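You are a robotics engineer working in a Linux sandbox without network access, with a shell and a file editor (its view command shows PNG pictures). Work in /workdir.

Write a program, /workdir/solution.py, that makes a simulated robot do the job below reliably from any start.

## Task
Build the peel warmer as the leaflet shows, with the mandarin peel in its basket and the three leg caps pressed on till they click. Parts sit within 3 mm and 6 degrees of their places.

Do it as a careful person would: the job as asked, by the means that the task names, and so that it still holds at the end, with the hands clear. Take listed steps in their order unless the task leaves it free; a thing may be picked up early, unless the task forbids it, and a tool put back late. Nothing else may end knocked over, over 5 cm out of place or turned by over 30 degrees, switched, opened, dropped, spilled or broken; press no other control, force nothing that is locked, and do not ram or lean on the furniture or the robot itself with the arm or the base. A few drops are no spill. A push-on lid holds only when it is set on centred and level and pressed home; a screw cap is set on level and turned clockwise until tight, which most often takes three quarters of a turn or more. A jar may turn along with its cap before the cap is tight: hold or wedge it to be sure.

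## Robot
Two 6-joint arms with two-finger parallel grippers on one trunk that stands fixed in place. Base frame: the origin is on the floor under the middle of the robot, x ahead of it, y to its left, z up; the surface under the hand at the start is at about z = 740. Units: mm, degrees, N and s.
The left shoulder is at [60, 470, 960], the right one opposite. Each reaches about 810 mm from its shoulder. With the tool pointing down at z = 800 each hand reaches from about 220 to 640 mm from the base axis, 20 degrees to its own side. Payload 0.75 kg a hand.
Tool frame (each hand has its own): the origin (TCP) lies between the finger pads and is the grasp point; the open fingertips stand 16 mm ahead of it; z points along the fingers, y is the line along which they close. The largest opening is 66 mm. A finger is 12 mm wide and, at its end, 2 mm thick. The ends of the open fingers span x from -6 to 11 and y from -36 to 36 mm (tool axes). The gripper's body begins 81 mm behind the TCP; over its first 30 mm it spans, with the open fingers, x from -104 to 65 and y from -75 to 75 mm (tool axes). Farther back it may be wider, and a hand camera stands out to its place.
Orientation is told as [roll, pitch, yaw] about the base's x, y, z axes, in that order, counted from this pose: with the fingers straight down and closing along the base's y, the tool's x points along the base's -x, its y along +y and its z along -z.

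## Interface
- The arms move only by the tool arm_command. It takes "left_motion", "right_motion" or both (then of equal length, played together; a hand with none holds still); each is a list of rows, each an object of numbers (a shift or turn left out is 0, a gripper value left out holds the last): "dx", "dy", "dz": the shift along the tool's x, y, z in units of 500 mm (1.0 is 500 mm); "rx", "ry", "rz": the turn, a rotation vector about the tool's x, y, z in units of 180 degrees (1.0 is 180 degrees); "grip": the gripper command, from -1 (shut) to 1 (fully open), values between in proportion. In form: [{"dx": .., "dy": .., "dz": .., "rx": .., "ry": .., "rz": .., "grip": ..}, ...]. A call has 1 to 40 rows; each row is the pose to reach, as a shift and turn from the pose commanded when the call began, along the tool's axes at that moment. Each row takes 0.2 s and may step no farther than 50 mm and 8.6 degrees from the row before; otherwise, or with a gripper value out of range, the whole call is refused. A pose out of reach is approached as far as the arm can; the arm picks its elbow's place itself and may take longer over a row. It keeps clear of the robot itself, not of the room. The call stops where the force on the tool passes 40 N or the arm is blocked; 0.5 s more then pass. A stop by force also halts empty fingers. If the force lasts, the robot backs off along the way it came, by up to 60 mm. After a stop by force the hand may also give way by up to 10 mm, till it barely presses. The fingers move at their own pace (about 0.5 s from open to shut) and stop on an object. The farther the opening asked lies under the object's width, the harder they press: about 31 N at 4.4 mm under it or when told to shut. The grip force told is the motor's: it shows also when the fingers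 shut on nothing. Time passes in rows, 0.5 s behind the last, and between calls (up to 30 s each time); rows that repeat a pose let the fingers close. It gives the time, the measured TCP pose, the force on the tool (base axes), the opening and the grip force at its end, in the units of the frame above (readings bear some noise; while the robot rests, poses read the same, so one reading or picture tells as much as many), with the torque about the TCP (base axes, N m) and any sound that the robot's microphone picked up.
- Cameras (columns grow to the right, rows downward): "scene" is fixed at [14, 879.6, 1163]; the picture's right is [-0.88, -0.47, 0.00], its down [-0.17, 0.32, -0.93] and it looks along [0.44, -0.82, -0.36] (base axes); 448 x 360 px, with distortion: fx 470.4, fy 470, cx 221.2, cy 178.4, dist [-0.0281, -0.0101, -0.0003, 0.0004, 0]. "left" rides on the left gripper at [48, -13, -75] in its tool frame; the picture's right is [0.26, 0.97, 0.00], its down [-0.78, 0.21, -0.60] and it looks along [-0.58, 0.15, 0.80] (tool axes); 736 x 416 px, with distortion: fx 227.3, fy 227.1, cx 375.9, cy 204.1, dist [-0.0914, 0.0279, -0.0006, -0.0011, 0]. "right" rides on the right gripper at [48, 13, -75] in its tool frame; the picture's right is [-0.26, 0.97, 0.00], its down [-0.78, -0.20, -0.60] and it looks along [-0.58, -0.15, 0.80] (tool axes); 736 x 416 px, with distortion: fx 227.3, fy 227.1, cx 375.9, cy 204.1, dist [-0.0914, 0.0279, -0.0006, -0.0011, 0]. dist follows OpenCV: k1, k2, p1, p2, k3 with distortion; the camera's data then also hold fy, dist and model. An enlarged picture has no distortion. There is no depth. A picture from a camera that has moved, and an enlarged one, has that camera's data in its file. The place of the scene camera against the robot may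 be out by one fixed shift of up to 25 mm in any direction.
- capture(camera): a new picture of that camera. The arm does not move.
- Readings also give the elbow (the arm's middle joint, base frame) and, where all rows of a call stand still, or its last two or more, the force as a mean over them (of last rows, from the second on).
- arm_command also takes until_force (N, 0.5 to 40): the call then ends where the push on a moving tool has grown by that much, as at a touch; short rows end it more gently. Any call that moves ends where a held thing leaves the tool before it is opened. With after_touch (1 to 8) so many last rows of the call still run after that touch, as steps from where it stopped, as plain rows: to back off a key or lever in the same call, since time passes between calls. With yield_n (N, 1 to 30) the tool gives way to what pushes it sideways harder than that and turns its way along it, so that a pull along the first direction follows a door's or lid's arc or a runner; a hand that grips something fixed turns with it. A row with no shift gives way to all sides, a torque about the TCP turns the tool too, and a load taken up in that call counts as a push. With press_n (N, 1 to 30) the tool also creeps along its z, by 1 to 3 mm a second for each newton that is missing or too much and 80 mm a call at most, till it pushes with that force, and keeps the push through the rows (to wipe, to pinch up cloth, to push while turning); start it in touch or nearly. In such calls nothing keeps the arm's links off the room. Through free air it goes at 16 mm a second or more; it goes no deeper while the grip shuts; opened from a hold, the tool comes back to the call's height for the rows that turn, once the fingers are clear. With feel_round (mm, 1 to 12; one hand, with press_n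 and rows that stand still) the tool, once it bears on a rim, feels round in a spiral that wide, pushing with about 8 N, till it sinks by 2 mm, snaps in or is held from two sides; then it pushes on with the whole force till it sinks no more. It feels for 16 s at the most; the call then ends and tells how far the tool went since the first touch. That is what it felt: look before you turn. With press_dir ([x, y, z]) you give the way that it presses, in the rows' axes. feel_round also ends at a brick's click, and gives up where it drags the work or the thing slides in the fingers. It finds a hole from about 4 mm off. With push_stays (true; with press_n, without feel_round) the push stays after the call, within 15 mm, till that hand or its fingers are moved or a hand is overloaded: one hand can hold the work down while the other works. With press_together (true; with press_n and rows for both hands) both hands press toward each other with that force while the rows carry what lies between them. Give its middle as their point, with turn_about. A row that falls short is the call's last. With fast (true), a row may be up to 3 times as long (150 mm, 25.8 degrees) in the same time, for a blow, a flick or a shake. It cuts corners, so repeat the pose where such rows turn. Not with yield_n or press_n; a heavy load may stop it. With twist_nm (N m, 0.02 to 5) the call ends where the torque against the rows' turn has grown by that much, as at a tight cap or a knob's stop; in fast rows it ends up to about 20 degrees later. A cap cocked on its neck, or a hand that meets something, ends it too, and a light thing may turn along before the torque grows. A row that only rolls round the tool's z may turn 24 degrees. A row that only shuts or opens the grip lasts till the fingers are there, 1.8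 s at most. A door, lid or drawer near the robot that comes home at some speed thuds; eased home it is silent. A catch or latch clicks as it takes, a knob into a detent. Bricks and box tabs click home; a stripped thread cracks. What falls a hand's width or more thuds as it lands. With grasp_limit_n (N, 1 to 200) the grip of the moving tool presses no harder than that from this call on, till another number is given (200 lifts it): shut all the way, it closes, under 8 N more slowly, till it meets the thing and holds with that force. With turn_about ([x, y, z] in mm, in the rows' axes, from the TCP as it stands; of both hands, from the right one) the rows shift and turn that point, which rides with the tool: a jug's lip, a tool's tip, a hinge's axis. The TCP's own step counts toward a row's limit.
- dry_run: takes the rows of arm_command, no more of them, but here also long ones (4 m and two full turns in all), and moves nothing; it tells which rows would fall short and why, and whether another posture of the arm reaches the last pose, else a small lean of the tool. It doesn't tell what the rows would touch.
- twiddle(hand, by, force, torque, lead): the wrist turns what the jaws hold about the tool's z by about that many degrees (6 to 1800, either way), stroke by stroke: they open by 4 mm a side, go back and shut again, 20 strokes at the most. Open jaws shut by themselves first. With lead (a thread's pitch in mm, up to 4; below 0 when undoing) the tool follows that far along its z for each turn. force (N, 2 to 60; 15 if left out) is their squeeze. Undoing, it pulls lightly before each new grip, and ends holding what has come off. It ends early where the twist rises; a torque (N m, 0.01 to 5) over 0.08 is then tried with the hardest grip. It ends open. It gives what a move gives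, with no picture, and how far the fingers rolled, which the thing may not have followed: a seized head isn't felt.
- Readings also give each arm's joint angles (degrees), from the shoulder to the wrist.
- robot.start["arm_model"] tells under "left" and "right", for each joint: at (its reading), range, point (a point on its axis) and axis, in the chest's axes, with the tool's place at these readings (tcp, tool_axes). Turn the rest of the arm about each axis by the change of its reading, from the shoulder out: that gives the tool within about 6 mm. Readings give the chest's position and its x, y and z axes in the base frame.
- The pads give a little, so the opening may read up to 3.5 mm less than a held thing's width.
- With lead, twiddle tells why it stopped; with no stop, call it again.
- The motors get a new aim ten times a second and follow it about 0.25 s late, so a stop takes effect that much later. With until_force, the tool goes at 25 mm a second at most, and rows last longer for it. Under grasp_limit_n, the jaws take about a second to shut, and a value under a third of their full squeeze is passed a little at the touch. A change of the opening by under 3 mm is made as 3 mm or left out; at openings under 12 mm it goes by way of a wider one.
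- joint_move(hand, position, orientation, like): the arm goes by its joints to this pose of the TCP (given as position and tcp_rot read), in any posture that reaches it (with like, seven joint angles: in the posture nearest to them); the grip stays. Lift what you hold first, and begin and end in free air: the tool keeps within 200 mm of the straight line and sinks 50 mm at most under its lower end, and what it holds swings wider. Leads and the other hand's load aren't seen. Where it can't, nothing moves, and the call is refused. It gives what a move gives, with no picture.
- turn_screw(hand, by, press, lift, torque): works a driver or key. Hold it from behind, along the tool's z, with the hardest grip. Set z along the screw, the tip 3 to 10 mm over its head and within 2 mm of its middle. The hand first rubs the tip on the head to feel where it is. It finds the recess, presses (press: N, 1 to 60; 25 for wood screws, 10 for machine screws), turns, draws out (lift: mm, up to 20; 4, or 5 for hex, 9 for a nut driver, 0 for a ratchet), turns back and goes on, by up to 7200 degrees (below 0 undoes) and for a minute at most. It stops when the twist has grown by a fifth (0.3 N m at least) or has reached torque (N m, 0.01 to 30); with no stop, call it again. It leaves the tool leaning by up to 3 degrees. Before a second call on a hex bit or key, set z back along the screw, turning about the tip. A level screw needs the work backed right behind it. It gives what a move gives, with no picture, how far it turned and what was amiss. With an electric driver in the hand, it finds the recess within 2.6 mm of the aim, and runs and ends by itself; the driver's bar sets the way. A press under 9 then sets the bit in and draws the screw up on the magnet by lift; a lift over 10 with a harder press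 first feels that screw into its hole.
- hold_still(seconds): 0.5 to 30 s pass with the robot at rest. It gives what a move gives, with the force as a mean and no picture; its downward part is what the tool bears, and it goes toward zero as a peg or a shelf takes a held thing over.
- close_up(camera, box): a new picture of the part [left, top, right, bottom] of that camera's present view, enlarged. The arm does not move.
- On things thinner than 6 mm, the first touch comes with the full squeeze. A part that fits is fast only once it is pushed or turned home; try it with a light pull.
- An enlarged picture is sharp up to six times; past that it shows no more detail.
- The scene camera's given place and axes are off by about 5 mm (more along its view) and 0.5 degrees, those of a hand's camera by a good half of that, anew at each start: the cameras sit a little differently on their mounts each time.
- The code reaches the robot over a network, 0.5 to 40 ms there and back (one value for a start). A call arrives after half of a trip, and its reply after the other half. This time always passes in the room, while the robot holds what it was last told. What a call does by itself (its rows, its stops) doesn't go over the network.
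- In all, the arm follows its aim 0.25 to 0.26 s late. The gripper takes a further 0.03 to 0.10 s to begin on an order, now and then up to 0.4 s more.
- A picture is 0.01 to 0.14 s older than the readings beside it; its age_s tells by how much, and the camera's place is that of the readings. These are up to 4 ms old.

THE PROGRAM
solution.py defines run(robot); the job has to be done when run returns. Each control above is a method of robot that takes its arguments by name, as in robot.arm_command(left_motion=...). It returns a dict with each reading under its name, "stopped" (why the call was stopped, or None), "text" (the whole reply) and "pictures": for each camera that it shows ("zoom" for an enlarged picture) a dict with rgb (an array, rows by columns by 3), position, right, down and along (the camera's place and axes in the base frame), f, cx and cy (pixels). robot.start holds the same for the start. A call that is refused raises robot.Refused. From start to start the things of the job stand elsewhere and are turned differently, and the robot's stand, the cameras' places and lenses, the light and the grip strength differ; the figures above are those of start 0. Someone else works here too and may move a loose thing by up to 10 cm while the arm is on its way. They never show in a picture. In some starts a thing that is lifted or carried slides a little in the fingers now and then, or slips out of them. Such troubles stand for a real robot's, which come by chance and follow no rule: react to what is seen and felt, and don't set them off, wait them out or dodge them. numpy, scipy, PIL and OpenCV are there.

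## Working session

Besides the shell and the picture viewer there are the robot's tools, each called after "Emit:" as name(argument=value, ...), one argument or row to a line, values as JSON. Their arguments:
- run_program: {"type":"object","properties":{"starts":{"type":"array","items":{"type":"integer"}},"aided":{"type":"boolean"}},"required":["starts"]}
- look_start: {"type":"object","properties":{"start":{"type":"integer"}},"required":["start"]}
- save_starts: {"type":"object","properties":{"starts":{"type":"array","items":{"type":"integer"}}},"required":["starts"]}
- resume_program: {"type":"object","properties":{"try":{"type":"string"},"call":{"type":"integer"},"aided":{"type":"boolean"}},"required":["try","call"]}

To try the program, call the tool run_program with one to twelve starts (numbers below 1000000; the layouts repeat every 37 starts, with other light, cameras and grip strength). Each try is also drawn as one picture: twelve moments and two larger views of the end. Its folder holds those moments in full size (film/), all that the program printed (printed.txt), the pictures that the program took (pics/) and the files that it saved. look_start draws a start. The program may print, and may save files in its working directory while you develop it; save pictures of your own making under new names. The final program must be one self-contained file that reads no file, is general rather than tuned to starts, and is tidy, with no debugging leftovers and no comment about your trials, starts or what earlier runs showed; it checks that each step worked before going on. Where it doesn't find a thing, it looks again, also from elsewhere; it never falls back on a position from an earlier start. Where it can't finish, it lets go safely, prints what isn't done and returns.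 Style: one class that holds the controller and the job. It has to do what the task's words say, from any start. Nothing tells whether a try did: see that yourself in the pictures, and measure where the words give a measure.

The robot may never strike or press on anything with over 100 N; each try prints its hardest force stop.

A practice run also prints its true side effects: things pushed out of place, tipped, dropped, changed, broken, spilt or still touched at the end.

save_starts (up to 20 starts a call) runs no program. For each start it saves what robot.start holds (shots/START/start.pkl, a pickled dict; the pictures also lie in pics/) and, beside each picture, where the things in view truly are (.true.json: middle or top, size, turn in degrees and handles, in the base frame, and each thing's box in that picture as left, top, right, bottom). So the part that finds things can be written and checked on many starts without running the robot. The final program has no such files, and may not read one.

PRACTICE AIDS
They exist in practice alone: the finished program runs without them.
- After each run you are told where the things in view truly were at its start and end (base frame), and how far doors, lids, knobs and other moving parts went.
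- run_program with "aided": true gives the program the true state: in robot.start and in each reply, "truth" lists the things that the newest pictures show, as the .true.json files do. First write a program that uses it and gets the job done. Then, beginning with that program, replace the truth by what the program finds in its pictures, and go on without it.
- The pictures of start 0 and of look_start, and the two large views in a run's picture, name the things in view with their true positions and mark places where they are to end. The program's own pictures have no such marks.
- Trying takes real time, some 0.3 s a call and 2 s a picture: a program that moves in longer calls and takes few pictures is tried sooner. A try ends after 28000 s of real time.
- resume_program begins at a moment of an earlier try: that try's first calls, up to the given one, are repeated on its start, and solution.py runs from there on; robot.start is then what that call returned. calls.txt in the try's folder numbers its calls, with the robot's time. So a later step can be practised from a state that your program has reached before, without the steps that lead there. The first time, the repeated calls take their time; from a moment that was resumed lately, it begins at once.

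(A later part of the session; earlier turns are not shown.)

```bash
cd /workdir && cat src/g_act.py
```

```text
    # ---- Plans

    def carrier(self, thing):
        """The part that a part goes onto."""
        return next(other for other in self.parts if other.kind == thing.mate)

    def seat(self, thing):
        """Where a part is to end, on its carrier as that was last seen."""
        carrier = self.carrier(thing)
        return pose(apply(carrier.frame, [*thing.place, thing.seat - carrier.seat]), about_z(heading(self.base.frame)))

    def is_seated(self, thing, aside=2.8, above=2.5, tilt=4):
        miss = middle_of(thing) - apply(self.seat(thing), EZ * thing.solid.height / 2)
        return np.hypot(*miss[:2]) < aside and abs(miss[2]) < above and tilt_of(thing.frame) < tilt

    def is_near_seat(self, thing):
        return self.is_seated(thing, 15, 30, 40)

    def picks(self, arm, thing):
        """The ways to take hold of a part where it lies, easiest first. Those that were tried before come later."""
        tilt, options = tilt_of(thing.frame), []
        if tilt > 5 and thing.kind != "ring":
            level = np.cross(EZ, thing.frame[:3, 2]) @ thing.frame[:3, :3]
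            thing.frame = thing.frame @ pose(rotation=about_z(np.degrees(np.arctan2(-level[0], level[1]))))
        leans = (-20, -10, 0, 10, 20, 30, 40, 45, 50, 55, 60) if tilt < 45 else range(-175, 176, 5)
        azimuths = (0, 180) if 45 < tilt < 135 else range(0, 360, 15)
        for lean, side, azimuth in product(leans, (1, -1) if thing.hold[0] else (0,), azimuths):
            hold = grasp(thing.kind, lean, side, azimuth, lying=tilt > 45)
            tool = thing.frame @ hold
            if tool[2, 2] < -0.48 and not (thing.kind == "ring" and abs((azimuth + 90 * side) % 120 - 60) > 20):
                cost = self.effort(arm, tool, thing.width + 2 * thing.gap, rise=30)
                cost += 2 * sum(angle_of(inverse(failed) @ tool) < 25 for failed in thing.tried) ** 2
                if cost < np.inf:
                    options.append(Record(hold=hold, lean=lean, side=side, azimuth=azimuth, cost=cost))
        return sorted(options, key=lambda option: option.cost)

    def placing(self, arm, thing, grip, leeway=0.0):
        """The easiest way to seat a part with some grip: its cost, and where the part is let go, from its seat."""
        seat, best = self.seat(thing), (np.inf, None)
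        for drop in range(0, 46, 5) if thing.kind == "peel" else (0,):
            for spin in range(0, 360, 120 if thing.kind == "ring" else 12):
                end = pose(drop * EZ, about_z(spin))
                tool = seat @ end @ inverse(grip)
                cost = self.effort(arm, tool, thing.width + 7, thing.entry + 30, [thing], leeway) + drop / 2
                best = min(best, (cost, end), key=lambda option: option[0])
        return best

    def plan(self, arm, thing):
        """The easiest hold that serves both to pick a part up and to seat it: its cost, and the hold."""
        placings, best = {}, (np.inf, None)
        for option in self.picks(arm, thing):
            if option.cost >= best[0]:
                break
            key = (option.lean, option.side, option.azimuth % 120 if thing.kind == "ring" else 0)
            if key not in placings:
                usable = -20 <= option.lean <= (85 if thing.kind == "leg" else 60)
                placings[key] = self.placing(arm, thing, inverse(option.hold))[0] if usable else np.inf
            cost = option.cost + placings[key] + ((option.lean - 22) / 20) ** 2
            best = min(best, (cost, option.hold), key=lambda option: option[0])
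        return best

    def free_spots(self, arm, thing):
        """A few places on flat, free ground near a part, within an arm's reach. For an upright part they suit the
        arm that is nearer to its seat."""
        taker = self.arm_for(self.seat(thing)[:3, 3]) if tilt_of(thing.origin) < 45 else arm
        own, other, moved = (np.linalg.norm((GRID - point)[..., :2], axis=2)
                             for point in (arm.shoulder, taker.shoulder, thing.origin[:3, 3]))
        room = np.max([distance_transform_edt(self.ground == level) for level in (0, BOARD)], axis=0) * CELL
        for near in self.others(thing):
            room = np.minimum(room, np.linalg.norm((GRID - middle_of(near))[..., :2], axis=2) - near.solid.radius - 12)
        size = max(thing.solid.radius, thing.solid.height / 2)
        cost = np.abs(other - 410) + 3 * np.maximum(own - 600, 0) + 0.5 * moved
        cost += 3 * np.maximum(max(thing.solid.radius + 40, size + 15) - room, 0)
        cost[room < size + 6] = np.inf
        spots = []
        while len(spots) < 4 and cost.min() < np.inf:
            cell = np.unravel_index(cost.argmin(), cost.shape)
            spots.append(GRID[cell] + (self.table + self.ground[cell] - self.dip) * EZ)
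            cost[np.linalg.norm(GRID - GRID[cell], axis=2) < 60] = np.inf
        return spots

    def resting(self, arm, thing, grip, spots, leeway=0.0):
        """The easiest way to put a part down with some grip, upright if that can be, or else lying so that a
        leaning hand can take it next and stand it up: its cost and the part's pose."""
        across, best = unit(grip[1, :3] * [1, 1, 0]), (np.inf, None)
        tips = (90, -90) if thing.kind == "leg" else (0, 90, -90) if thing.kind in ROLLERS else (0,)
        for tip, spin in product(tips, range(0, 360, 20)):
            rotation = about_z(spin) @ turn(across * np.radians(tip))
            body, axis = (thing.solid.hull - EZ * thing.solid.height / 2) @ rotation.T, rotation[:, 2]
            for rank, spot in enumerate(spots):
                frame = pose(spot - EZ * body[:, 2].min() - axis * thing.solid.height / 2, rotation)
                tool = frame @ inverse(grip)
                if tool[2, 2] < -0.55:
                    cost = self.effort(arm, tool, thing.width + 7, 30, [thing], leeway) + 0.3 * rank
                    if tip and cost + 30 < best[0]:
                        onward = leaning(np.degrees(np.arctan2(-axis[1], -axis[0])), 30)
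                        onward = pose(apply(tool, PAD * EZ) + 3 * EZ, onward) @ pose(-PAD * EZ)
                        cost += min(self.effort(arm, onward, thing.width + 7, 30, [thing]), 15)
                    best = min(best, (cost + 30 * bool(tip), frame), key=lambda option: option[0])
        return best

    def plan_righting(self, arm, thing):
        """The easiest hold by which a part can be put down in a better way or place: its cost, and the hold."""
        spots, restings, best = self.free_spots(arm, thing), {}, (np.inf, None)
        for option in self.picks(arm, thing):
            key = (option.lean, option.side)
            if key not in restings:
                restings[key] = self.resting(arm, thing, inverse(option.hold), spots)[0]
            best = min(best, (option.cost + restings[key], option.hold), key=lambda option: option[0])
        return best

    # ---- Handling

    def grip_at(self, arm, thing, hold):
        """Bring the fingers round a thing, measuring it on the way, and shut them."""
        self.set_fingers(arm, thing.width + 2 * thing.gap)
        for back in (60, 25):
            (self.travel if back == 60 else self.slide)(arm, backed(thing.frame @ hold, back), rest=3)
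            before = thing.frame
            if not self.track(arm, thing, (3, 1.5)) or np.linalg.norm((thing.frame - before)[:3, 3]) > 15:
                raise RuntimeError("it is not where it was")
        tool = thing.frame @ hold
        for back in (15, 7, 2):
            self.steer(arm, backed(tool, back))
        self.settle(arm, tool, within=(0.9, 0.7))
        self.set_fingers(arm, 0, thing.squeeze)
        if not thing.width - 8 < arm.width < thing.width + 5:
            raise RuntimeError("the fingers did not close on it")

    def pick(self, arm, thing, hold):
        self.grip_at(arm, thing, hold)
        tool = tool_at(arm, arm.q)
        thing.grip, thing.origin, arm.held = inverse(tool) @ thing.frame, thing.frame, thing
        if thing.kind == "leg":
            for height in (3, 7, 12, 17):
                self.steer(arm, shifted(tool, height * EZ), thing.grip[:3, 3])
        self.slide(arm, shifted(tool, 35 * EZ), rest=3)
        self.check_hold(arm)

    def check_hold(self, arm):
        """Measure how the held part lies in the fingers."""
        thing = arm.held
        if arm.width < thing.width - 8 or not self.track(arm, thing, (2, 4)) and thing.kind != "peel":
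            raise RuntimeError("it is not seen in the fingers")

    def lower(self, arm, tool, point, force):
        """Let a point of a held part down to its place, giving way sideways and pushing lightly where it sticks.
        Tells how far above that place it has come to rest."""
        start = tool_at(arm, arm.q)
        miss, behind, push = apply(start, point) - apply(tool, point), 0.0, 0.0
        tool = shifted(start, -miss)
        while miss[2] > (0.6 if behind < 2 else 1.3):
            stuck = behind > 5
            if stuck and push >= force:
                break
            step = 0.0 if stuck else np.clip(miss[2], 1.5, 3.0)
            wanted = np.r_[0.4 * miss[:2], miss[2] - step]
            after = wanted + self.steer(arm, shifted(tool, wanted), point, push=1.6 * stuck)
            sunk, miss = miss[2] - after[2], after
            behind, push = max(0.0, behind + step - sunk), max(0.0, push + 1.6 * stuck - sunk / 2)
        return miss[2]

    def off_axis(self, arm, thing):
        """The level shift from the axis of the base and its legs to a nested part that has just been measured."""
        nested = [other for other in self.things if other.kind in NESTED]
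        firm = compound([(other.solid, other.home) for other in self.parts
                         if other.home is not None and other.kind not in (*NESTED, "peel")])
        view = self.close_look(arm, self.assembly)
        fit = refine(view, firm, self.base.frame, (3, 0.5), nested, (14,) + BLUR)
        place = apply(fit.frame if fit.found > FOUND else self.base.frame, thing.seat * EZ)
        return (thing.frame[:3, 3] - DEPTH_BIAS * unit(middle_of(thing) - view.frame[:3, 3]) - place) * [1, 1, 0]

    def centre(self, arm, thing):
        """Shift a nested part through its play toward the base's axis, so that the plays do not add up."""
        self.relax(arm)
        self.sight(arm, thing)
        if self.track(arm, thing, (2, 4)):
            aside = self.off_axis(arm, thing)
            self.settle(arm, shifted(tool_at(arm, arm.q), -aside), thing.grip[:3, 3], (1.0, 2.0))

    def press(self, arm, point, limit):
        """Push straight down, harder and harder, until it clicks or the force has reached a limit."""
        start = tool_at(arm, arm.q)
        for _ in range(12):
            sunk = (apply(tool_at(arm, arm.q), point) - apply(start, point))[2]
            if self.clicked or np.linalg.norm(arm.force) > limit or sunk < -12:
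                break
            self.steer(arm, shifted(start, sunk * EZ), point, push=4.0)

    def press_cap(self, cap):
        """Press a cap that is on its pin with the tips of the shut fingers."""
        top, options = apply(cap.frame, cap.solid.height * EZ), []
        for arm, turn_by, lean in product(self.arms.values(), range(-60, 61, 20), (0, 10, 20, 30, 40)):
            tip = np.array([min(lean / 4, 4), 0, 16])
            rotation = leaning(bearing(arm, top) + turn_by, lean)
            tool = pose(top - rotation @ tip, rotation)
            options.append((self.effort(arm, tool, 0, 30, [cap]) + lean / 20, arm, tool, tip))
        cost, arm, tool, tip = min(options, key=lambda option: option[0])
        if cost == np.inf:
            raise RuntimeError("there is no way to press it")
        self.set_fingers(arm, 0)
        self.travel(arm, backed(tool, 70))
        if not self.track(arm, cap, (3, 1.5)):
            raise RuntimeError("it is not where it was")
        tool = shifted(tool, apply(cap.frame, cap.solid.height * EZ) - top)
        self.slide(arm, shifted(tool, 10 * EZ))
        self.settle(arm, shifted(tool, 4 * EZ), tip)
        self.clicked = False
        self.lower(arm, shifted(tool, -11 * EZ), tip, 8)
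        self.press(arm, tip, 33)
        self.relax(arm)
        self.slide(arm, backed(shifted(tool, 15 * EZ), 50), rest=3)
        return self.clicked or self.track(arm, cap, (2, 2)) and self.is_seated(cap)

    def let_go(self, arm):
        thing = arm.held
        self.relax(arm)
        arm.held = None
        self.set_fingers(arm, thing.width + 7)
        tool = tool_at(arm, arm.q)
        self.steer(arm, shifted(backed(tool, 4), 2 * EZ))
        self.slide(arm, backed(tool, 60), rest=3)

    def sight(self, arm, thing):
        """Measure the base, and the part that another goes onto. Tells whether either was seen."""
        seen, carrier = self.track(arm, self.base, (3, 0.5)), self.carrier(thing)
        return carrier is not self.base and self.track(arm, carrier, (1.2 if seen else 3, 0.4)) or seen

    def put_on(self, arm, thing):
        """Carry a held part to its seat, line it up by sight and set it in. Where it sticks, lift it and aim anew."""
        def above(height, aside=(0, 0)):
            return shifted(self.seat(thing) @ end, [*aside, max(height - end[2, 3], 0)]) @ inverse(thing.grip)

        for first in (True, False):
            end = self.placing(arm, thing, thing.grip, leeway=2.0)[1]
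            if end is None:
                raise RuntimeError("it cannot be seated as it lies in the fingers")
            self.travel(arm, above(thing.entry + 35))
            self.check_hold(arm)
            if self.sight(arm, thing) or not first:
                break
            self.find_base_again(arm)
        self.slide(arm, above(thing.entry + 16), rest=3)
        for aside in SEARCH_PATTERN:
            for height in (thing.entry + 9, thing.entry + 4):
                self.check_hold(arm)
                self.sight(arm, thing)
                self.settle(arm, above(height, aside), thing.grip[:3, 3], (0.8, 2.0))
            self.settle(arm, above(thing.entry + 1.5, aside), thing.grip[:3, 3], (0.45, 1.5))
            self.clicked = False
            left = self.lower(arm, above(0, aside), thing.grip[:3, 3], {"peel": 0, "cap": 8}.get(thing.kind, 4))
            if left < thing.entered:
                if thing.kind == "cap":
                    self.press(arm, thing.grip[:3, 3], 26)
                if thing.kind in NESTED:
                    self.centre(arm, thing)
                return self.let_go(arm)
            self.relax(arm)
            self.slide(arm, shifted(tool_at(arm, arm.q), (thing.entry + 22 - left) * EZ))
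            self.slide(arm, above(thing.entry + 14), rest=3)
        raise RuntimeError("it does not go in")

    def put_down(self, arm, thing):
        """Put a held part on free ground, or else back where it was."""
        frame = self.resting(arm, thing, thing.grip, self.free_spots(arm, thing), leeway=1.0)[1]
        if frame is None or thing.kind == "leg" and tilt_of(thing.origin) < 10:
            frame = thing.origin
        tool, point = frame @ inverse(thing.grip), thing.grip[:3, 3]
        self.travel(arm, shifted(tool, 45 * EZ))
        self.slide(arm, shifted(tool, 22 * EZ))
        self.settle(arm, shifted(tool, 19 * EZ), point)
        self.lower(arm, shifted(tool, -1.5 * EZ), point, 1)
        self.let_go(arm)
        thing.fallen = thing.fallen or tilt_of(frame) > 45

    def has_dropped(self, arm):
        """Whether the held part is gone. The opening cannot tell that of a part held by its thin wall."""
        thing = arm.held
        return arm.width < thing.width - 8 or arm.slipped or thing.hold[0] > 0 and not self.track(arm, thing, (2, 4))

    def recover(self, arm):
        """Get a hand clear after a setback, putting down what it still holds."""
        thing = arm.held
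        if thing and self.has_dropped(arm):
            thing.fallen, arm.held = True, None
            if not self.is_near_seat(thing):
                self.lose(thing)
        if arm.held:
            self.slide(arm, shifted(tool_at(arm, arm.q), 30 * EZ))
            self.take_aim(arm)
            self.track(arm, thing, (2, 4))
            self.put_down(arm, thing)
        elif not arm.parked:
            if tool_at(arm, arm.q)[2, 3] < self.table + 200:
                self.set_fingers(arm, max(arm.opening, arm.width + 10))
                self.slide(arm, backed(tool_at(arm, arm.q), 40))
            self.take_aim(arm)

    # ---- The job

    def peel_is_in(self, arm, peel):
        """Whether a warm colour is seen at the bottom of the grey basket."""
        basket = self.carrier(peel)
        self.set_fingers(arm, 0)
        options = self.viewpoints(arm, middle_of(basket), (200, 240, 280))
        self.go_look(arm, options, lambda o: o.strain + 30 * o.sight[2])
        self.sight(arm, peel)
        view = self.close_look(arm, basket)
        steps = range(-24, 25, 3)
        places = apply(basket.frame, [p for p in product(steps, steps, (4, 12, 20)) if np.hypot(*p[:2]) < 25])
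        places = places[~hidden_by_solid(basket.solid, basket.frame, places, view.frame[:3, 3])]
        red, _, blue = sample(view.tone, project(view, places)[0][None])[0].T
        return np.ptp(np.percentile(red - blue, [10, 88])) > 0.18

    def sits(self, arm, thing):
        """Check that a part is in its seat. A cap that is on its pin but has not clicked is pressed home."""
        if thing.kind == "peel":
            return self.peel_is_in(arm, thing)
        if thing.kind == "cap" and self.clicked:
            return True
        self.sight(arm, thing)
        before, thing.frame = thing.frame, self.seat(thing)
        if self.track(arm, thing, (2, 2), strict=True):
            if thing.kind == "cap" and self.is_seated(thing, 5, 12, 25):
                return self.press_cap(thing)
            if self.is_seated(thing):
                return thing.kind != "lid" or np.linalg.norm(self.off_axis(arm, thing)) < 2.1 + 0.2 * thing.attempts
        thing.frame = before
        return False

    def mount(self, thing):
        """One attempt at a part: seat it, or put it down so that it can be seated. Tells whether it sits."""
        may_sit = thing.fallen and (thing.frame is None or self.is_near_seat(thing))
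        if may_sit or self.base.last is not None:
            arm = self.arm_for(middle_of(self.base))
            self.find_base_again(arm)
            if may_sit and self.sits(arm, thing):
                return True
        arm = self.inspect(thing)
        if thing.kind == "cap" and self.is_seated(thing, 5, 12, 25):
            return self.press_cap(thing)
        if self.is_near_seat(thing) and self.sits(arm, thing):
            return True
        thing.origin = thing.frame
        for plan in (self.plan, self.plan_righting):
            _, hold, arm = min(((*plan(arm, thing), arm) for arm in self.arms.values()), key=lambda option: option[0])
            if hold is not None:
                break
        else:
            raise RuntimeError("there is no way to take it")
        thing.tried.append(thing.frame @ hold)
        self.pick(arm, thing, hold)
        if plan == self.plan_righting:
            self.put_down(arm, thing)
            return False
        self.put_on(arm, thing)
        thing.fallen = True
        return self.sits(arm, thing)

    def next_part(self, kind):
        """A loose part of some kind. Legs and caps go first to the socket that is farthest from their arm."""
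        loose = [thing for thing in self.parts if thing.kind == kind and thing.home is None]
        thing = min(loose, key=lambda t: np.inf if t.frame is None else t.frame[0, 3])
        if kind in ("leg", "cap"):
            shoulder = self.arms["left" if kind == "leg" else "right"].shoulder
            taken = [other.place for other in self.parts if other.kind == kind and other.home is not None]
            thing.place = max(set(SOCKETS) - set(taken),
                              key=lambda place: np.linalg.norm(apply(self.base.frame, [*place, 0]) - shoulder))
        return thing

    def get_clear(self):
        """Free both hands; where a held part cannot be put down, try again, and at last just let it go."""
        for arm in self.arms.values():
            for last in (False, False, True):
                try:
                    if last and arm.held:
                        self.let_go(arm)
                    self.recover(arm)
                    break
                except self.setbacks as setback:
                    print(f"{arm.hand} hand: {setback}")

    def fit_part(self, thing):
        """Work at a part until it sits. Tells whether that came about."""
        self.clicked = False
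        while thing.attempts < 12:
            try:
                if self.mount(thing):
                    thing.home = pose([*thing.place, thing.seat])
                    self.move_base(self.base.frame)
                    return True
                print(f"{thing.name}: not seated yet")
            except self.setbacks as setback:
                print(f"{thing.name}: {setback}")
                self.get_clear()
            thing.attempts += 1
        return False

    def check_caps(self):
        """See to each fitted cap again. Only a press tells whether it is still home."""
        self.popped = False
        for cap in self.parts:
            if cap.kind == "cap" and cap.home is not None:
                cap.home, cap.attempts, cap.fallen = None, 0, True
                self.fit_part(cap)

    def build(self):
        self.get_ready()
        point = self.base.frame[:3, 3] + 50 * EX
        self.look_over(self.arm_for(point), point, (360, 400), slope=0.35)
        self.find(self.parts)
        for kind in [thing.kind for thing in self.parts[1:]]:
            thing = self.next_part(kind)
            if not self.fit_part(thing):
                raise RuntimeError(f"the {thing.name} could not be fitted")
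            if self.popped:
                self.check_caps()

    def run(self):
        try:
            self.build()
        except self.setbacks as setback:
            print(f"Giving up: {setback}")
            self.get_clear()
        for arm in self.arms.values():
            try:
                self.park(arm)
            except self.setbacks as setback:
                print(f"{arm.hand} hand: {setback}")
        missing = [thing.name for thing in self.parts if thing.home is None]
        print("Not fitted: " + ", ".join(missing) if missing else "The peel warmer is built.")
```

```bash
cd /workdir && cat src/h_run.py; cat src/d_grip.py
```

```text
def run(robot):
    PeelWarmerJob(robot).run()


# ---- The gripper

def finger_section(z, x_low, x_high, thickness):
    """Corners of a finger's cross-section, with y counted outward from the pad at the tip. The pads toe in."""
    inner = 0.102 * (16 - z)
    return [(x, y, z) for x in (x_low, x_high) for y in (inner, inner + thickness)]


def block(x, y, z):
    return [(a, b, c) for a in x for b in y for c in z]


def cloud(corners, spacing):
    """Points over the outside of a body between two four-cornered sections."""
    first, second = np.reshape(corners, (2, 2, 2, 3)).astype(float)
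    counts = [int(np.ceil(np.linalg.norm(d, axis=-1).max() / spacing)) + 1
              for d in (second - first, np.r_[first[1] - first[0], second[1] - second[0]], second[:, 1] - second[:, 0])]
    u, v, w = (g.reshape(-1, 1) for g in np.meshgrid(*(np.linspace(0, 1, n) for n in counts)))
    box = first[..., None, :] * (1 - u) + second[..., None, :] * u
    side = box[0] * (1 - v) + box[1] * v
    points = (side[0] * (1 - w) + side[1] * w)[(np.c_[u, v, w] % 1 == 0).any(axis=1)]
    return np.c_[points, np.full(len(points), 0.3 * spacing)]


TIP, KNUCKLE = finger_section(16, -5.03, 5.03, 1.63), finger_section(-5, -12.7, 9, 9.2)
WAIST, BULGE = finger_section(-33, -23, 14.3, 18.8), finger_section(-44, -27, 22, 23.5)
ROOT, SLIDER = finger_section(-56, -28, 22, 25), finger_section(-76, -23, 16, 23)
FINGER = np.r_[cloud(TIP + KNUCKLE, 3) - [0, 0, 0, 0.9], cloud(KNUCKLE + WAIST, 7), cloud(BULGE + SLIDER, 14)]
BODY = np.concatenate([cloud(block(*box), 16) for box in (
    ((-23, 18), (-78, 78), (-76, -105)), ((22, 60), (-22, 22), (-70, -92)), ((-104, -30), (-26, 26), (-90, -130)),
    ((-26, 26), (-26, 26), (-110, -230)))])


def tip_offset(opening):
    return max(0.0, opening / 2 - 0.1)


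def both_fingers(points, opening):
    outward = np.array(points, float)
    outward[:, 1] += tip_offset(opening)
    mirrored = outward.copy()
    mirrored[:, 1] *= -1
    return outward, mirrored


def finger_hulls(tool, opening, margin=1.0):
    """The fingers as convex bodies that hide things from the hand's camera."""
    return [ConvexHull(apply(tool, corners)).equations - [0, 0, 0, margin]
            for piece in (TIP + WAIST, WAIST + BULGE + ROOT + SLIDER) for corners in both_fingers(piece, opening)]


def finger_wire(opening, eye):
    """The straight edges of both fingers that the hand's camera sees."""
    ends = [(TIP[0], TIP[2]), (TIP[0], WAIST[0]), (TIP[2], WAIST[2]), (TIP[3], WAIST[3])]
    ends += [((-1.33, 1.8, -1.55), prong) for prong in ((5.25, 5.35, -36.3), (-17.8, 6.4, -46.6))]
    points, tangents = [], []
    for a, b in np.array(ends, float):
        steps = np.arange(0.5, np.linalg.norm(b - a), 0.8)[:, None]
        for side, sign in zip(both_fingers(a + steps * unit(b - a), opening), (1, -1)):
            points.append(side)
            tangents.append(np.tile(unit(b - a) * [1, sign, 1], (len(side), 1)))
    points, tangents = np.concatenate(points), np.concatenate(tangents)
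    seen = ~np.any([hidden_by_hull(hull, points, eye) for hull in finger_hulls(np.eye(4), opening, -0.15)], axis=0)
    return Record(wire=(points[seen], tangents[seen], np.ones(seen.sum())), members=(), radius=25.0, height=20.0)


def distance_to(solid, frame, points):
    """Signed distances from points to a solid."""
    local = apply(inverse(frame), points)
    ox, oy, r0, z0, r1, z1 = solid.faces.T[:6]
    dr, dz = r1 - r0, z1 - z0
    u, w = np.hypot(local[:, :1] - ox, local[:, 1:2] - oy) - r0, local[:, 2:] - z0
    along = np.clip((u * dr + w * dz) / (dr * dr + dz * dz), 0, 1)
    distance = np.hypot(u - along * dr, w - along * dz).min(axis=1)
    beneath = ((u >= 0) != (u >= dr)) & ((u * dz - w * dr) * dr > 0)
    return np.where((beneath * np.sign(dr)).sum(axis=1) < 0, -distance, distance)
```

```bash
cd /workdir && cat src/f_look.py
```

```text
    # ---- Looking

    def photo(self, arm, point=None, radius=None):
        """A view from a hand's camera, enlarged around a point if one is given."""
        if point is None:
            picture = self.robot.capture(camera=arm.hand)["pictures"][arm.hand]
        else:
            box = zoom_box(self.robot.start["pictures"][arm.hand], camera_at(arm, arm.q, arm.trim), point, radius)
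            picture = self.robot.close_up(camera=arm.hand, box=box)["pictures"]["zoom"]
        q = solve_joints(arm, self.picture_pose(picture) @ inverse(arm.mount))
        arm.bias += 0.15 * np.clip((forward(arm, q) - forward(arm, arm.q))[:3, 3], -1, 1)
        view = make_view(picture, camera_at(arm, q, arm.trim), finger_hulls(tool_at(arm, q), arm.width))
        view.q = q
        self.set_joints(arm, q)
        return view

    def adjust(self):
        """Fit both arms' joint offsets, sag and camera mounts, and the table's height, to all sightings of the base.
        Gives the worst misfit, as a multiple of what is to be expected."""
        spread = np.r_[np.tile(TRIM_SPREAD, 2), 5.0, 1e3, 1e3, 1e3]
        prior = np.r_[np.zeros(32), TABLE, self.base.frame[:2, 3], heading(self.base.frame)]

        def misfit(x):
            trims, base = dict(left=x[:16], right=x[16:32]), pose([x[33], x[34], x[32]], about_z(x[35]))
            errors = []
            for arm, q, seen in self.sightings:
                frame = camera_at(arm, q, trims[arm.hand]) @ seen
                errors.append(twist_to(nearest_third(base, frame), frame) / SIGHTING_SPREAD)
            errors = np.ravel(errors)
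            return np.r_[errors / (1 + (errors / 3) ** 2) ** 0.25, (x - prior) / spread]

        start = np.r_[self.arms["left"].trim, self.arms["right"].trim, self.table, prior[33:]]
        fit = least_squares(misfit, start, x_scale=np.minimum(spread, 5), max_nfev=15)
        self.arms["left"].trim, self.arms["right"].trim, self.table = fit.x[:16], fit.x[16:32], fit.x[32]
        self.base.frame = pose([fit.x[33], fit.x[34], self.table], about_z(fit.x[35]))
        return np.abs(fit.fun).max()

    def find_fingers(self, arm):
        """Measure where the camera sits against its own fingers."""
        view = self.photo(arm, apply(tool_at(arm, arm.q), 5 * EZ), 32)
        view.frame, view.fingers = arm.eye, ()
        wire = finger_wire(arm.opening, arm.eye[:3, 3])
        trials = search(view, wire, [pose(depth * EZ) for depth in (-5, 0, 5)], 13, keep=3)
        fit = max((refine(view, wire, trial, (5, 0.5)) for trial in trials), key=lambda f: f.found)
        if fit.found > 0.55:
            arm.eye = inverse(fit.frame) @ arm.eye
        return fit.found > 0.55

    def others(self, thing):
        return [other for other in self.things if other is not thing]

    def close_look(self, arm, thing):
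        """A view enlarged around a thing. The ragged peel is best fitted in a coarse one."""
        return self.photo(arm, middle_of(thing), ball_radius(thing.solid) * (3 if thing.kind == "peel" else 1) + 12)

    def track(self, arm, thing, slack, strict=False):
        """Measure the pose of a thing that is about where it is thought to be. Tells whether it was there."""
        body, others = thing, self.others(thing)
        if thing is self.base:
            body, others = self.assembly, [other for other in others if other.kind == "stand" or other.home is None]
        view = self.close_look(arm, body)
        fit = refine(view, body.solid, thing.frame, slack, others, (14,) + BLUR)
        if fit.found < 1.4 * FOUND:
            trials = [thing.frame]
            if thing is arm.held:
                tool = tool_at(arm, arm.q) @ pose(PAD * EZ)
                droop = unit(np.cross(EY, thing.grip[:3, 2]))
                turns = [0.1 * k * EY for k in range(-6, 7)] + [0.07 * k * droop for k in (-2, -1, 1, 2)]
                trials = [tool @ pose(rotation=turn(vector)) @ inverse(tool) @ thing.frame for vector in turns]
            for trial in search(view, body.solid, trials, 12, others, keep=3):
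                fit = max(fit, refine(view, body.solid, trial, slack, others), key=lambda f: f.found)
        if fit.found < FOUND * (0.7 if thing.kind in FAINT and not strict else 1) or fit.count < 20:
            return False
        thing.frame = fit.frame
        if thing is arm.held:
            thing.grip = inverse(tool_at(arm, arm.q)) @ fit.frame
        if thing is self.base:
            self.move_base(fit.frame)
        return True

    def move_base(self, frame):
        self.base.frame = frame
        for thing in self.parts:
            if thing.home is not None:
                thing.frame = frame @ thing.home

    # ---- Finding things

    def overview(self, arm):
        """A wide view with its materials, the table's part of it, and the places on the table that it shows well."""
        view = self.photo(arm)
        places = GRID[::2, ::2].reshape(-1, 3) + self.table * EZ
        wood = wood_colour(view, places)
        arm.wood = arm.wood if wood is None else wood
        if arm.wood is None:
            raise RuntimeError("the table is not in view")
        view.materials = material_maps(view, arm.wood)
        view.floor = view.materials["wood"] + view.materials["board"]
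        view.table = table_mask(view.floor)
        pixels, seen = in_the_clear(view, places)
        near = np.linalg.norm(places - view.frame[:3, 3], axis=1) < 1.45 * (view.frame[2, 3] - self.table) + 30
        view.places = places[seen & near][sample(view.table, pixels[seen & near][None])[0] > 0.5]
        return view

    def map_ground(self, view):
        """Note where a view shows bare table, where boards, and where the foot of the leaflet."""
        cells = GRID + self.table * EZ
        pixels, seen = in_the_clear(view, cells)
        seen &= np.linalg.norm(cells - view.frame[:3, 3], axis=2) < 1.5 * (view.frame[2, 3] - self.table)
        board = sample(view.materials["board"], project(view, cells + BOARD * EZ)[0]) > 0.5
        wood = sample(view.materials["wood"] * view.table, pixels) > 0.5
        self.ground[seen] = np.where(board, BOARD, np.where(wood, 0, np.nan))[seen]
        self.relief = relief_of(self.ground)
        across = GRID[0, np.isfinite(self.ground).sum(axis=0) > 40, 1]
        self.span = across.min(initial=self.span[0]), across.max(initial=self.span[1])
        white = np.uint8(seen & (sample(view.materials["white"] * view.table, pixels) > 0.5))
        white[GRID[..., 0] < self.base.frame[0, 3] + self.base.solid.radius] = 0
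        white = cv2.morphologyEx(white, cv2.MORPH_OPEN, np.ones((3, 3)))
        _, labels, stats, _ = cv2.connectedComponentsWithStats(white)
        for label in 1 + np.flatnonzero((stats[1:, 4] * CELL ** 2 > 4000) & (stats[1:, 2] * CELL > 110)):
            paper = GRID[labels == label]
            foot = paper[paper[:, 0] < paper[:, 0].min() + 30]
            x, right, left = self.leaflet or (np.inf, np.inf, -np.inf)
            if foot[:, 0].min() < x + 30 and abs(np.median(foot[:, 1]) - self.base.frame[1, 3]) < 250:
                self.leaflet = min(x, foot[:, 0].min()), min(right, foot[:, 1].min()), max(left, foot[:, 1].max())

    def candidates(self, view, thing):
        """The likeliest places for the middle of a missing part, by its colour and size, or by its glass rim."""
        chances, free = sum(view.materials[name] for name in thing.materials), view.floor.copy()
        for other in self.things:
            covered = silhouette(view, other)
            free[covered] = 1
            if other.kind != "stand" and not (thing.fallen and other.kind in ("base", "ring")):
                chances[covered] = 0
        solid, near, found = thing.solid, cv2.blur(chances, (15, 15)), []
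        lying = attitudes(thing.kind, True)[1][0][:36:2] if thing.kind == "leg" and thing.fallen else []
        for rotation in [np.eye(3)] + lying if len(view.places) else []:
            places = view.places + EZ * (BOARD / 2 + max(abs(rotation[2, 2]) * solid.height / 2, 8))
            if solid.clear:
                found += best_places(places, rim_likeness(view, solid, places) - 0.25, solid.radius + 25)
            if thing.kind != "ring":
                places = places[sample(near, project(view, places)[0][None])[0] > 0.02]
            if len(places) and (thing.fallen or not solid.clear):
                found += best_places(places, likeness(view, chances, free, solid, rotation, places), solid.radius + 25)
        found.sort(key=lambda candidate: -candidate[0])
        return [place for score, place in found[:3] if score > 0.1]

    def neighbours(self, thing, middle):
        """The other parts that a part with its middle at some place would be over, under or inside."""
        return [other for other in self.others(thing) if other.kind != "stand" and np.linalg.norm(
            (middle_of(other) - middle)[:2]) < max(17, 0.7 * (other.solid.radius + thing.solid.radius))]

    def is_taken(self, thing, middle):
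        """Whether a missing part cannot be at some place. Only one that has been handled can be on another."""
        return thing.frame is None and any(other.kind == thing.kind or not thing.fallen
                                           for other in self.neighbours(thing, middle))

    def identify(self, arm, view, thing, middle):
        """Look closely at a place, and take the part to be there if its outline and its colour fit."""
        if self.is_taken(thing, middle):
            return False
        solid, size = thing.solid, ball_radius(thing.solid)
        reach, least = 10 + 0.3 * size, FOUND * (0.85 if thing.kind in FAINT else 1)
        if thing.frame is None:
            reach = max(reach, 10 + 0.8 * solid.radius)
            least = FOUND + (0.13 if solid.clear and self.neighbours(thing, middle) else 0)
        close = self.photo(arm, middle, size * (3 if thing.kind == "peel" else 1) + max(20, 0.6 * reach))
        depths, heights = (0.94, 1, 1.06) if reach > 30 else (1,), (-12, 175 if thing.fallen else 30)
        on_top = thing.kind in NESTED and middle[2] > self.table + 80
        fit = recognise(close, thing.kind, middle, reach, self.others(thing), thing.fallen and not on_top, depths,
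                        self.table + np.array(heights))
        if fit is None or fit.found < least or self.is_taken(thing, apply(fit.frame, EZ * solid.height / 2)):
            return False
        share = self.colour_share(view, thing, fit.frame)[0]
        if share < 0.15 and not solid.clear:
            return False
        thing.frame, thing.share = fit.frame, share
        off_base = np.linalg.norm((fit.frame - self.base.frame)[:2, 3]) > self.base.solid.radius
        if thing.kind == "leg" and tilt_of(fit.frame) < 10 and off_base:
            self.stands = [stand for stand in self.stands if np.linalg.norm((stand.frame - fit.frame)[:2, 3]) > 30]
            foot = pose([*fit.frame[:2, 3], self.table + BOARD])
            self.stands.append(Record(kind="stand", solid=SHAPES["stand"], frame=foot))
        return True

    @staticmethod
    def colour_share(view, thing, frame):
        chances = sum(view.materials[name] for name in thing.materials)
        return np.ravel(coverage(view, chances, apply(frame, thing.solid.skin)[None]))

    def look_over(self, arm, point, distances, turn_by=0, slope=0.55):
        """Go to where a point is seen from above, at a slope, and survey the table round it."""
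        wanted = about_z(bearing(arm, point) + turn_by) @ unit([slope, 0, -1])
        self.go_look(arm, self.viewpoints(arm, point, distances, leans=range(-30, 51, 10)),
                     lambda o: o.strain + angle(o.sight, wanted) / 5)
        return self.survey(arm)

    def survey(self, arm):
        """Take a wide view: map the ground, notice what has gone, and find what is missing."""
        if arm.opening:
            self.set_fingers(arm, 0)
        view = self.overview(arm)
        self.map_ground(view)
        loose = [thing for thing in self.parts if thing.home is None]
        for thing in loose:
            if thing.frame is not None and well_seen(view.frame, middle_of(thing)):
                share, seen = self.colour_share(view, thing, thing.frame)
                if seen == 1 and share < 0.4 * thing.share and not self.identify(arm, view, thing, middle_of(thing)):
                    self.lose(thing)
        tried = set()
        for thing in sorted(loose, key=lambda thing: -thing.solid.radius):
            if thing.frame is None and thing.kind not in tried:
                if not any(self.identify(arm, view, thing, place) for place in self.candidates(view, thing)):
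                    tried.add(thing.kind)
        return view

    def lose(self, thing):
        thing.last, thing.frame = middle_of(thing), None

    def find(self, wanted):
        """Survey the table until the parts are found, always where it has been searched least, and first round
        where they were last seen."""
        area, lookouts = SEARCH_AREA + self.table * EZ, []
        need = 1.0 + sum(30 * (np.linalg.norm((area - thing.last)[:, :2], axis=1) < 130)
                         for thing in wanted if thing.last is not None) + 2 * (area[:, 0] < self.base.frame[0, 3] + 120)
        for arm, x, y in product(self.arms.values(), range(280, 641, 90), range(0, 521, 130)):
            point = np.array([x, y * np.sign(arm.shoulder[1]), self.table])
            for option in self.viewpoints(arm, point, (350 - wanted[0].attempts % 4 * 30,), range(-50, 51, 25),
                                          range(-30, 31, 15)):
                option.arm, option.shows = arm, well_seen(option.tool @ arm.eye, area)
                lookouts.append(option)
        for _ in range(14):
            if all(thing.frame is not None for thing in wanted):
                break
            lookouts.sort(key=lambda o: need[o.shows].sum() / (12 + o.strain))
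            while self.clearance(lookouts[-1].arm, lookouts[-1].tool) < 28:
                lookouts.pop()
            best = lookouts.pop()
            need[best.shows] *= 0.1
            self.travel(best.arm, best.tool)
            self.survey(best.arm)
        return all(thing.frame is not None for thing in wanted)

    def inspect(self, thing):
        """Find a part if need be, and measure it and its neighbours from near by. Gives the arm that looked."""
        for look in range(4):
            if thing.frame is None and not self.find([thing]):
                break
            middle = middle_of(thing)
            arm = self.arm_for(middle)
            view = self.look_over(arm, middle, (220, 250, 300), *LOOKS[(thing.attempts + look) % len(LOOKS)])
            if thing.frame is None:
                continue
            for other in self.others(thing):
                if other.kind != "stand" and np.linalg.norm(middle_of(other) - middle) < 130 + other.solid.radius:
                    self.glance(view, other)
            if self.identify(arm, view, thing, middle_of(thing)):
                hull = apply(thing.frame, thing.solid.hull)
                self.dip = np.clip(self.dip + (self.table + self.ground_at(hull) - hull[:, 2]).max(), 0, 6)
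                return arm
            if look in (1, 2):
                self.lose(thing)
        thing.fallen = True
        raise RuntimeError("it is not to be seen")

    def glance(self, view, thing):
        """Correct the place of a loose thing by a wide view."""
        if thing.home is None:
            fit = refine(view, thing.solid, thing.frame, (3, 0.5), self.others(thing), (4, 3, 2, 1.3))
            if fit.found > 0.5 and fit.count > 15:
                thing.frame = fit.frame

    def find_base_again(self, arm):
        """Step back to measure the base, with all that is on it. If it has been moved, look round for it."""
        body, middle, start = self.assembly, middle_of(self.assembly), arm.q
        options = self.viewpoints(arm, middle, (220, 260))
        self.go_look(arm, options, lambda o: o.strain + 6 * np.linalg.norm(o.q - start))
        for turn_by in (0, 35, -35, None):
            if self.track(arm, self.base, (3, 0.5)):
                self.base.last = None
                return
            if turn_by is not None:
                self.base.last = middle
                options = self.viewpoints(arm, middle, (330, 380), [turn_by])
                self.go_look(arm, options, lambda o: o.strain + 10 * o.sight[2])
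                view, others = self.photo(arm, middle, 190), [arm.held] * bool(arm.held)
                trials = [body.frame @ pose(rotation=about_z(a)) for a in range(-60, 60, 12)]
                fits = [refine(view, body.solid, trial, (15, 4), others)
                        for trial in search(view, body.solid, trials, 110, others)]
                for fit in sorted(fits, key=lambda f: f.found):
                    if fit.found > FOUND:
                        self.move_base(fit.frame)
        raise RuntimeError("the base is not to be seen")

    def find_base(self, arm):
        """Look for the base before the arm's errors are known. Gives the view and the fit."""
        for x, y in ((490, 0), (400, 0), (580, 0), (490, 150), (490, -150)):
            point = np.array([x, y, self.table])
            self.go_look(arm, self.viewpoints(arm, point, (380,)), lambda o: o.strain + 5 * o.sight[2])
            self.base.frame = None
            for place in self.candidates(self.overview(arm), self.base):
                view = self.photo(arm, place, 130)
                fit = recognise(view, "base", place, 30, depths=(0.92, 0.96, 1, 1.04, 1.08))
                if fit is not None and fit.found > FOUND:
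                    return view, fit
        raise RuntimeError("the base is not to be seen")

    def calibrate(self, arm):
        """Sight the base from all round, to learn where the arm truly is. Tells whether the sightings agree."""
        view, fit = self.find_base(arm)
        self.base.frame, visited = pose([*fit.frame[:2, 3], self.table], about_z(heading(fit.frame))), []
        while True:
            visited.append(view.q)
            if fit is not None and fit.found > FOUND:
                self.sightings.append((arm, view.q, inverse(view.frame) @ fit.frame))
                if self.adjust() > 6.5:
                    return False
            if len(visited) == 7:
                return sum(seen is arm for seen, *_ in self.sightings) >= 5
            middle, lowest = middle_of(self.base), self.table + (210 if len(visited) < 2 else 165)
            options = self.viewpoints(arm, middle, (230, 280, 340), range(-40, 41, 20), range(10, 51, 10), (-50, 0, 50))
            options = [o for o in options if o.tool[2, 3] > lowest and o.strain < 2.5]
            self.go_look(arm, options, lambda o: o.strain - novelty(o.q, visited))
            view = self.photo(arm, middle, 110)
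            trials = [shifted(self.base.frame, (middle - view.frame[:3, 3]) * k) for k in (-0.03, 0, 0.03)]
            fit = max((refine(view, self.base.solid, trial, (20, 10))
                       for trial in search(view, self.base.solid, trials, 30)), key=lambda f: f.found, default=None)

    def get_ready(self):
        for arm in self.arms.values():
            self.take_aim(arm)
        for arm in self.arms.values():
            self.park(arm)
        for arm in self.arms.values():
            self.set_fingers(arm, 40)
            for x, y in ((400, 450), (450, 300), (330, 0)):
                point = np.array([x, y * np.sign(arm.shoulder[1]), self.table])
                self.go_look(arm, self.viewpoints(arm, point, (380,)), lambda o: o.strain + 5 * o.sight[2])
                if self.find_fingers(arm):
                    break
            else:
                raise RuntimeError("the fingers are not to be seen")
            self.set_fingers(arm, 0)
        for _ in range(4):
            if all(self.calibrate(arm) for arm in self.arms.values()):
                return
            self.sightings, self.table = [], TABLE
            for arm in self.arms.values():
                arm.trim = np.zeros(16)
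        raise RuntimeError("the sightings of the base do not agree")
```

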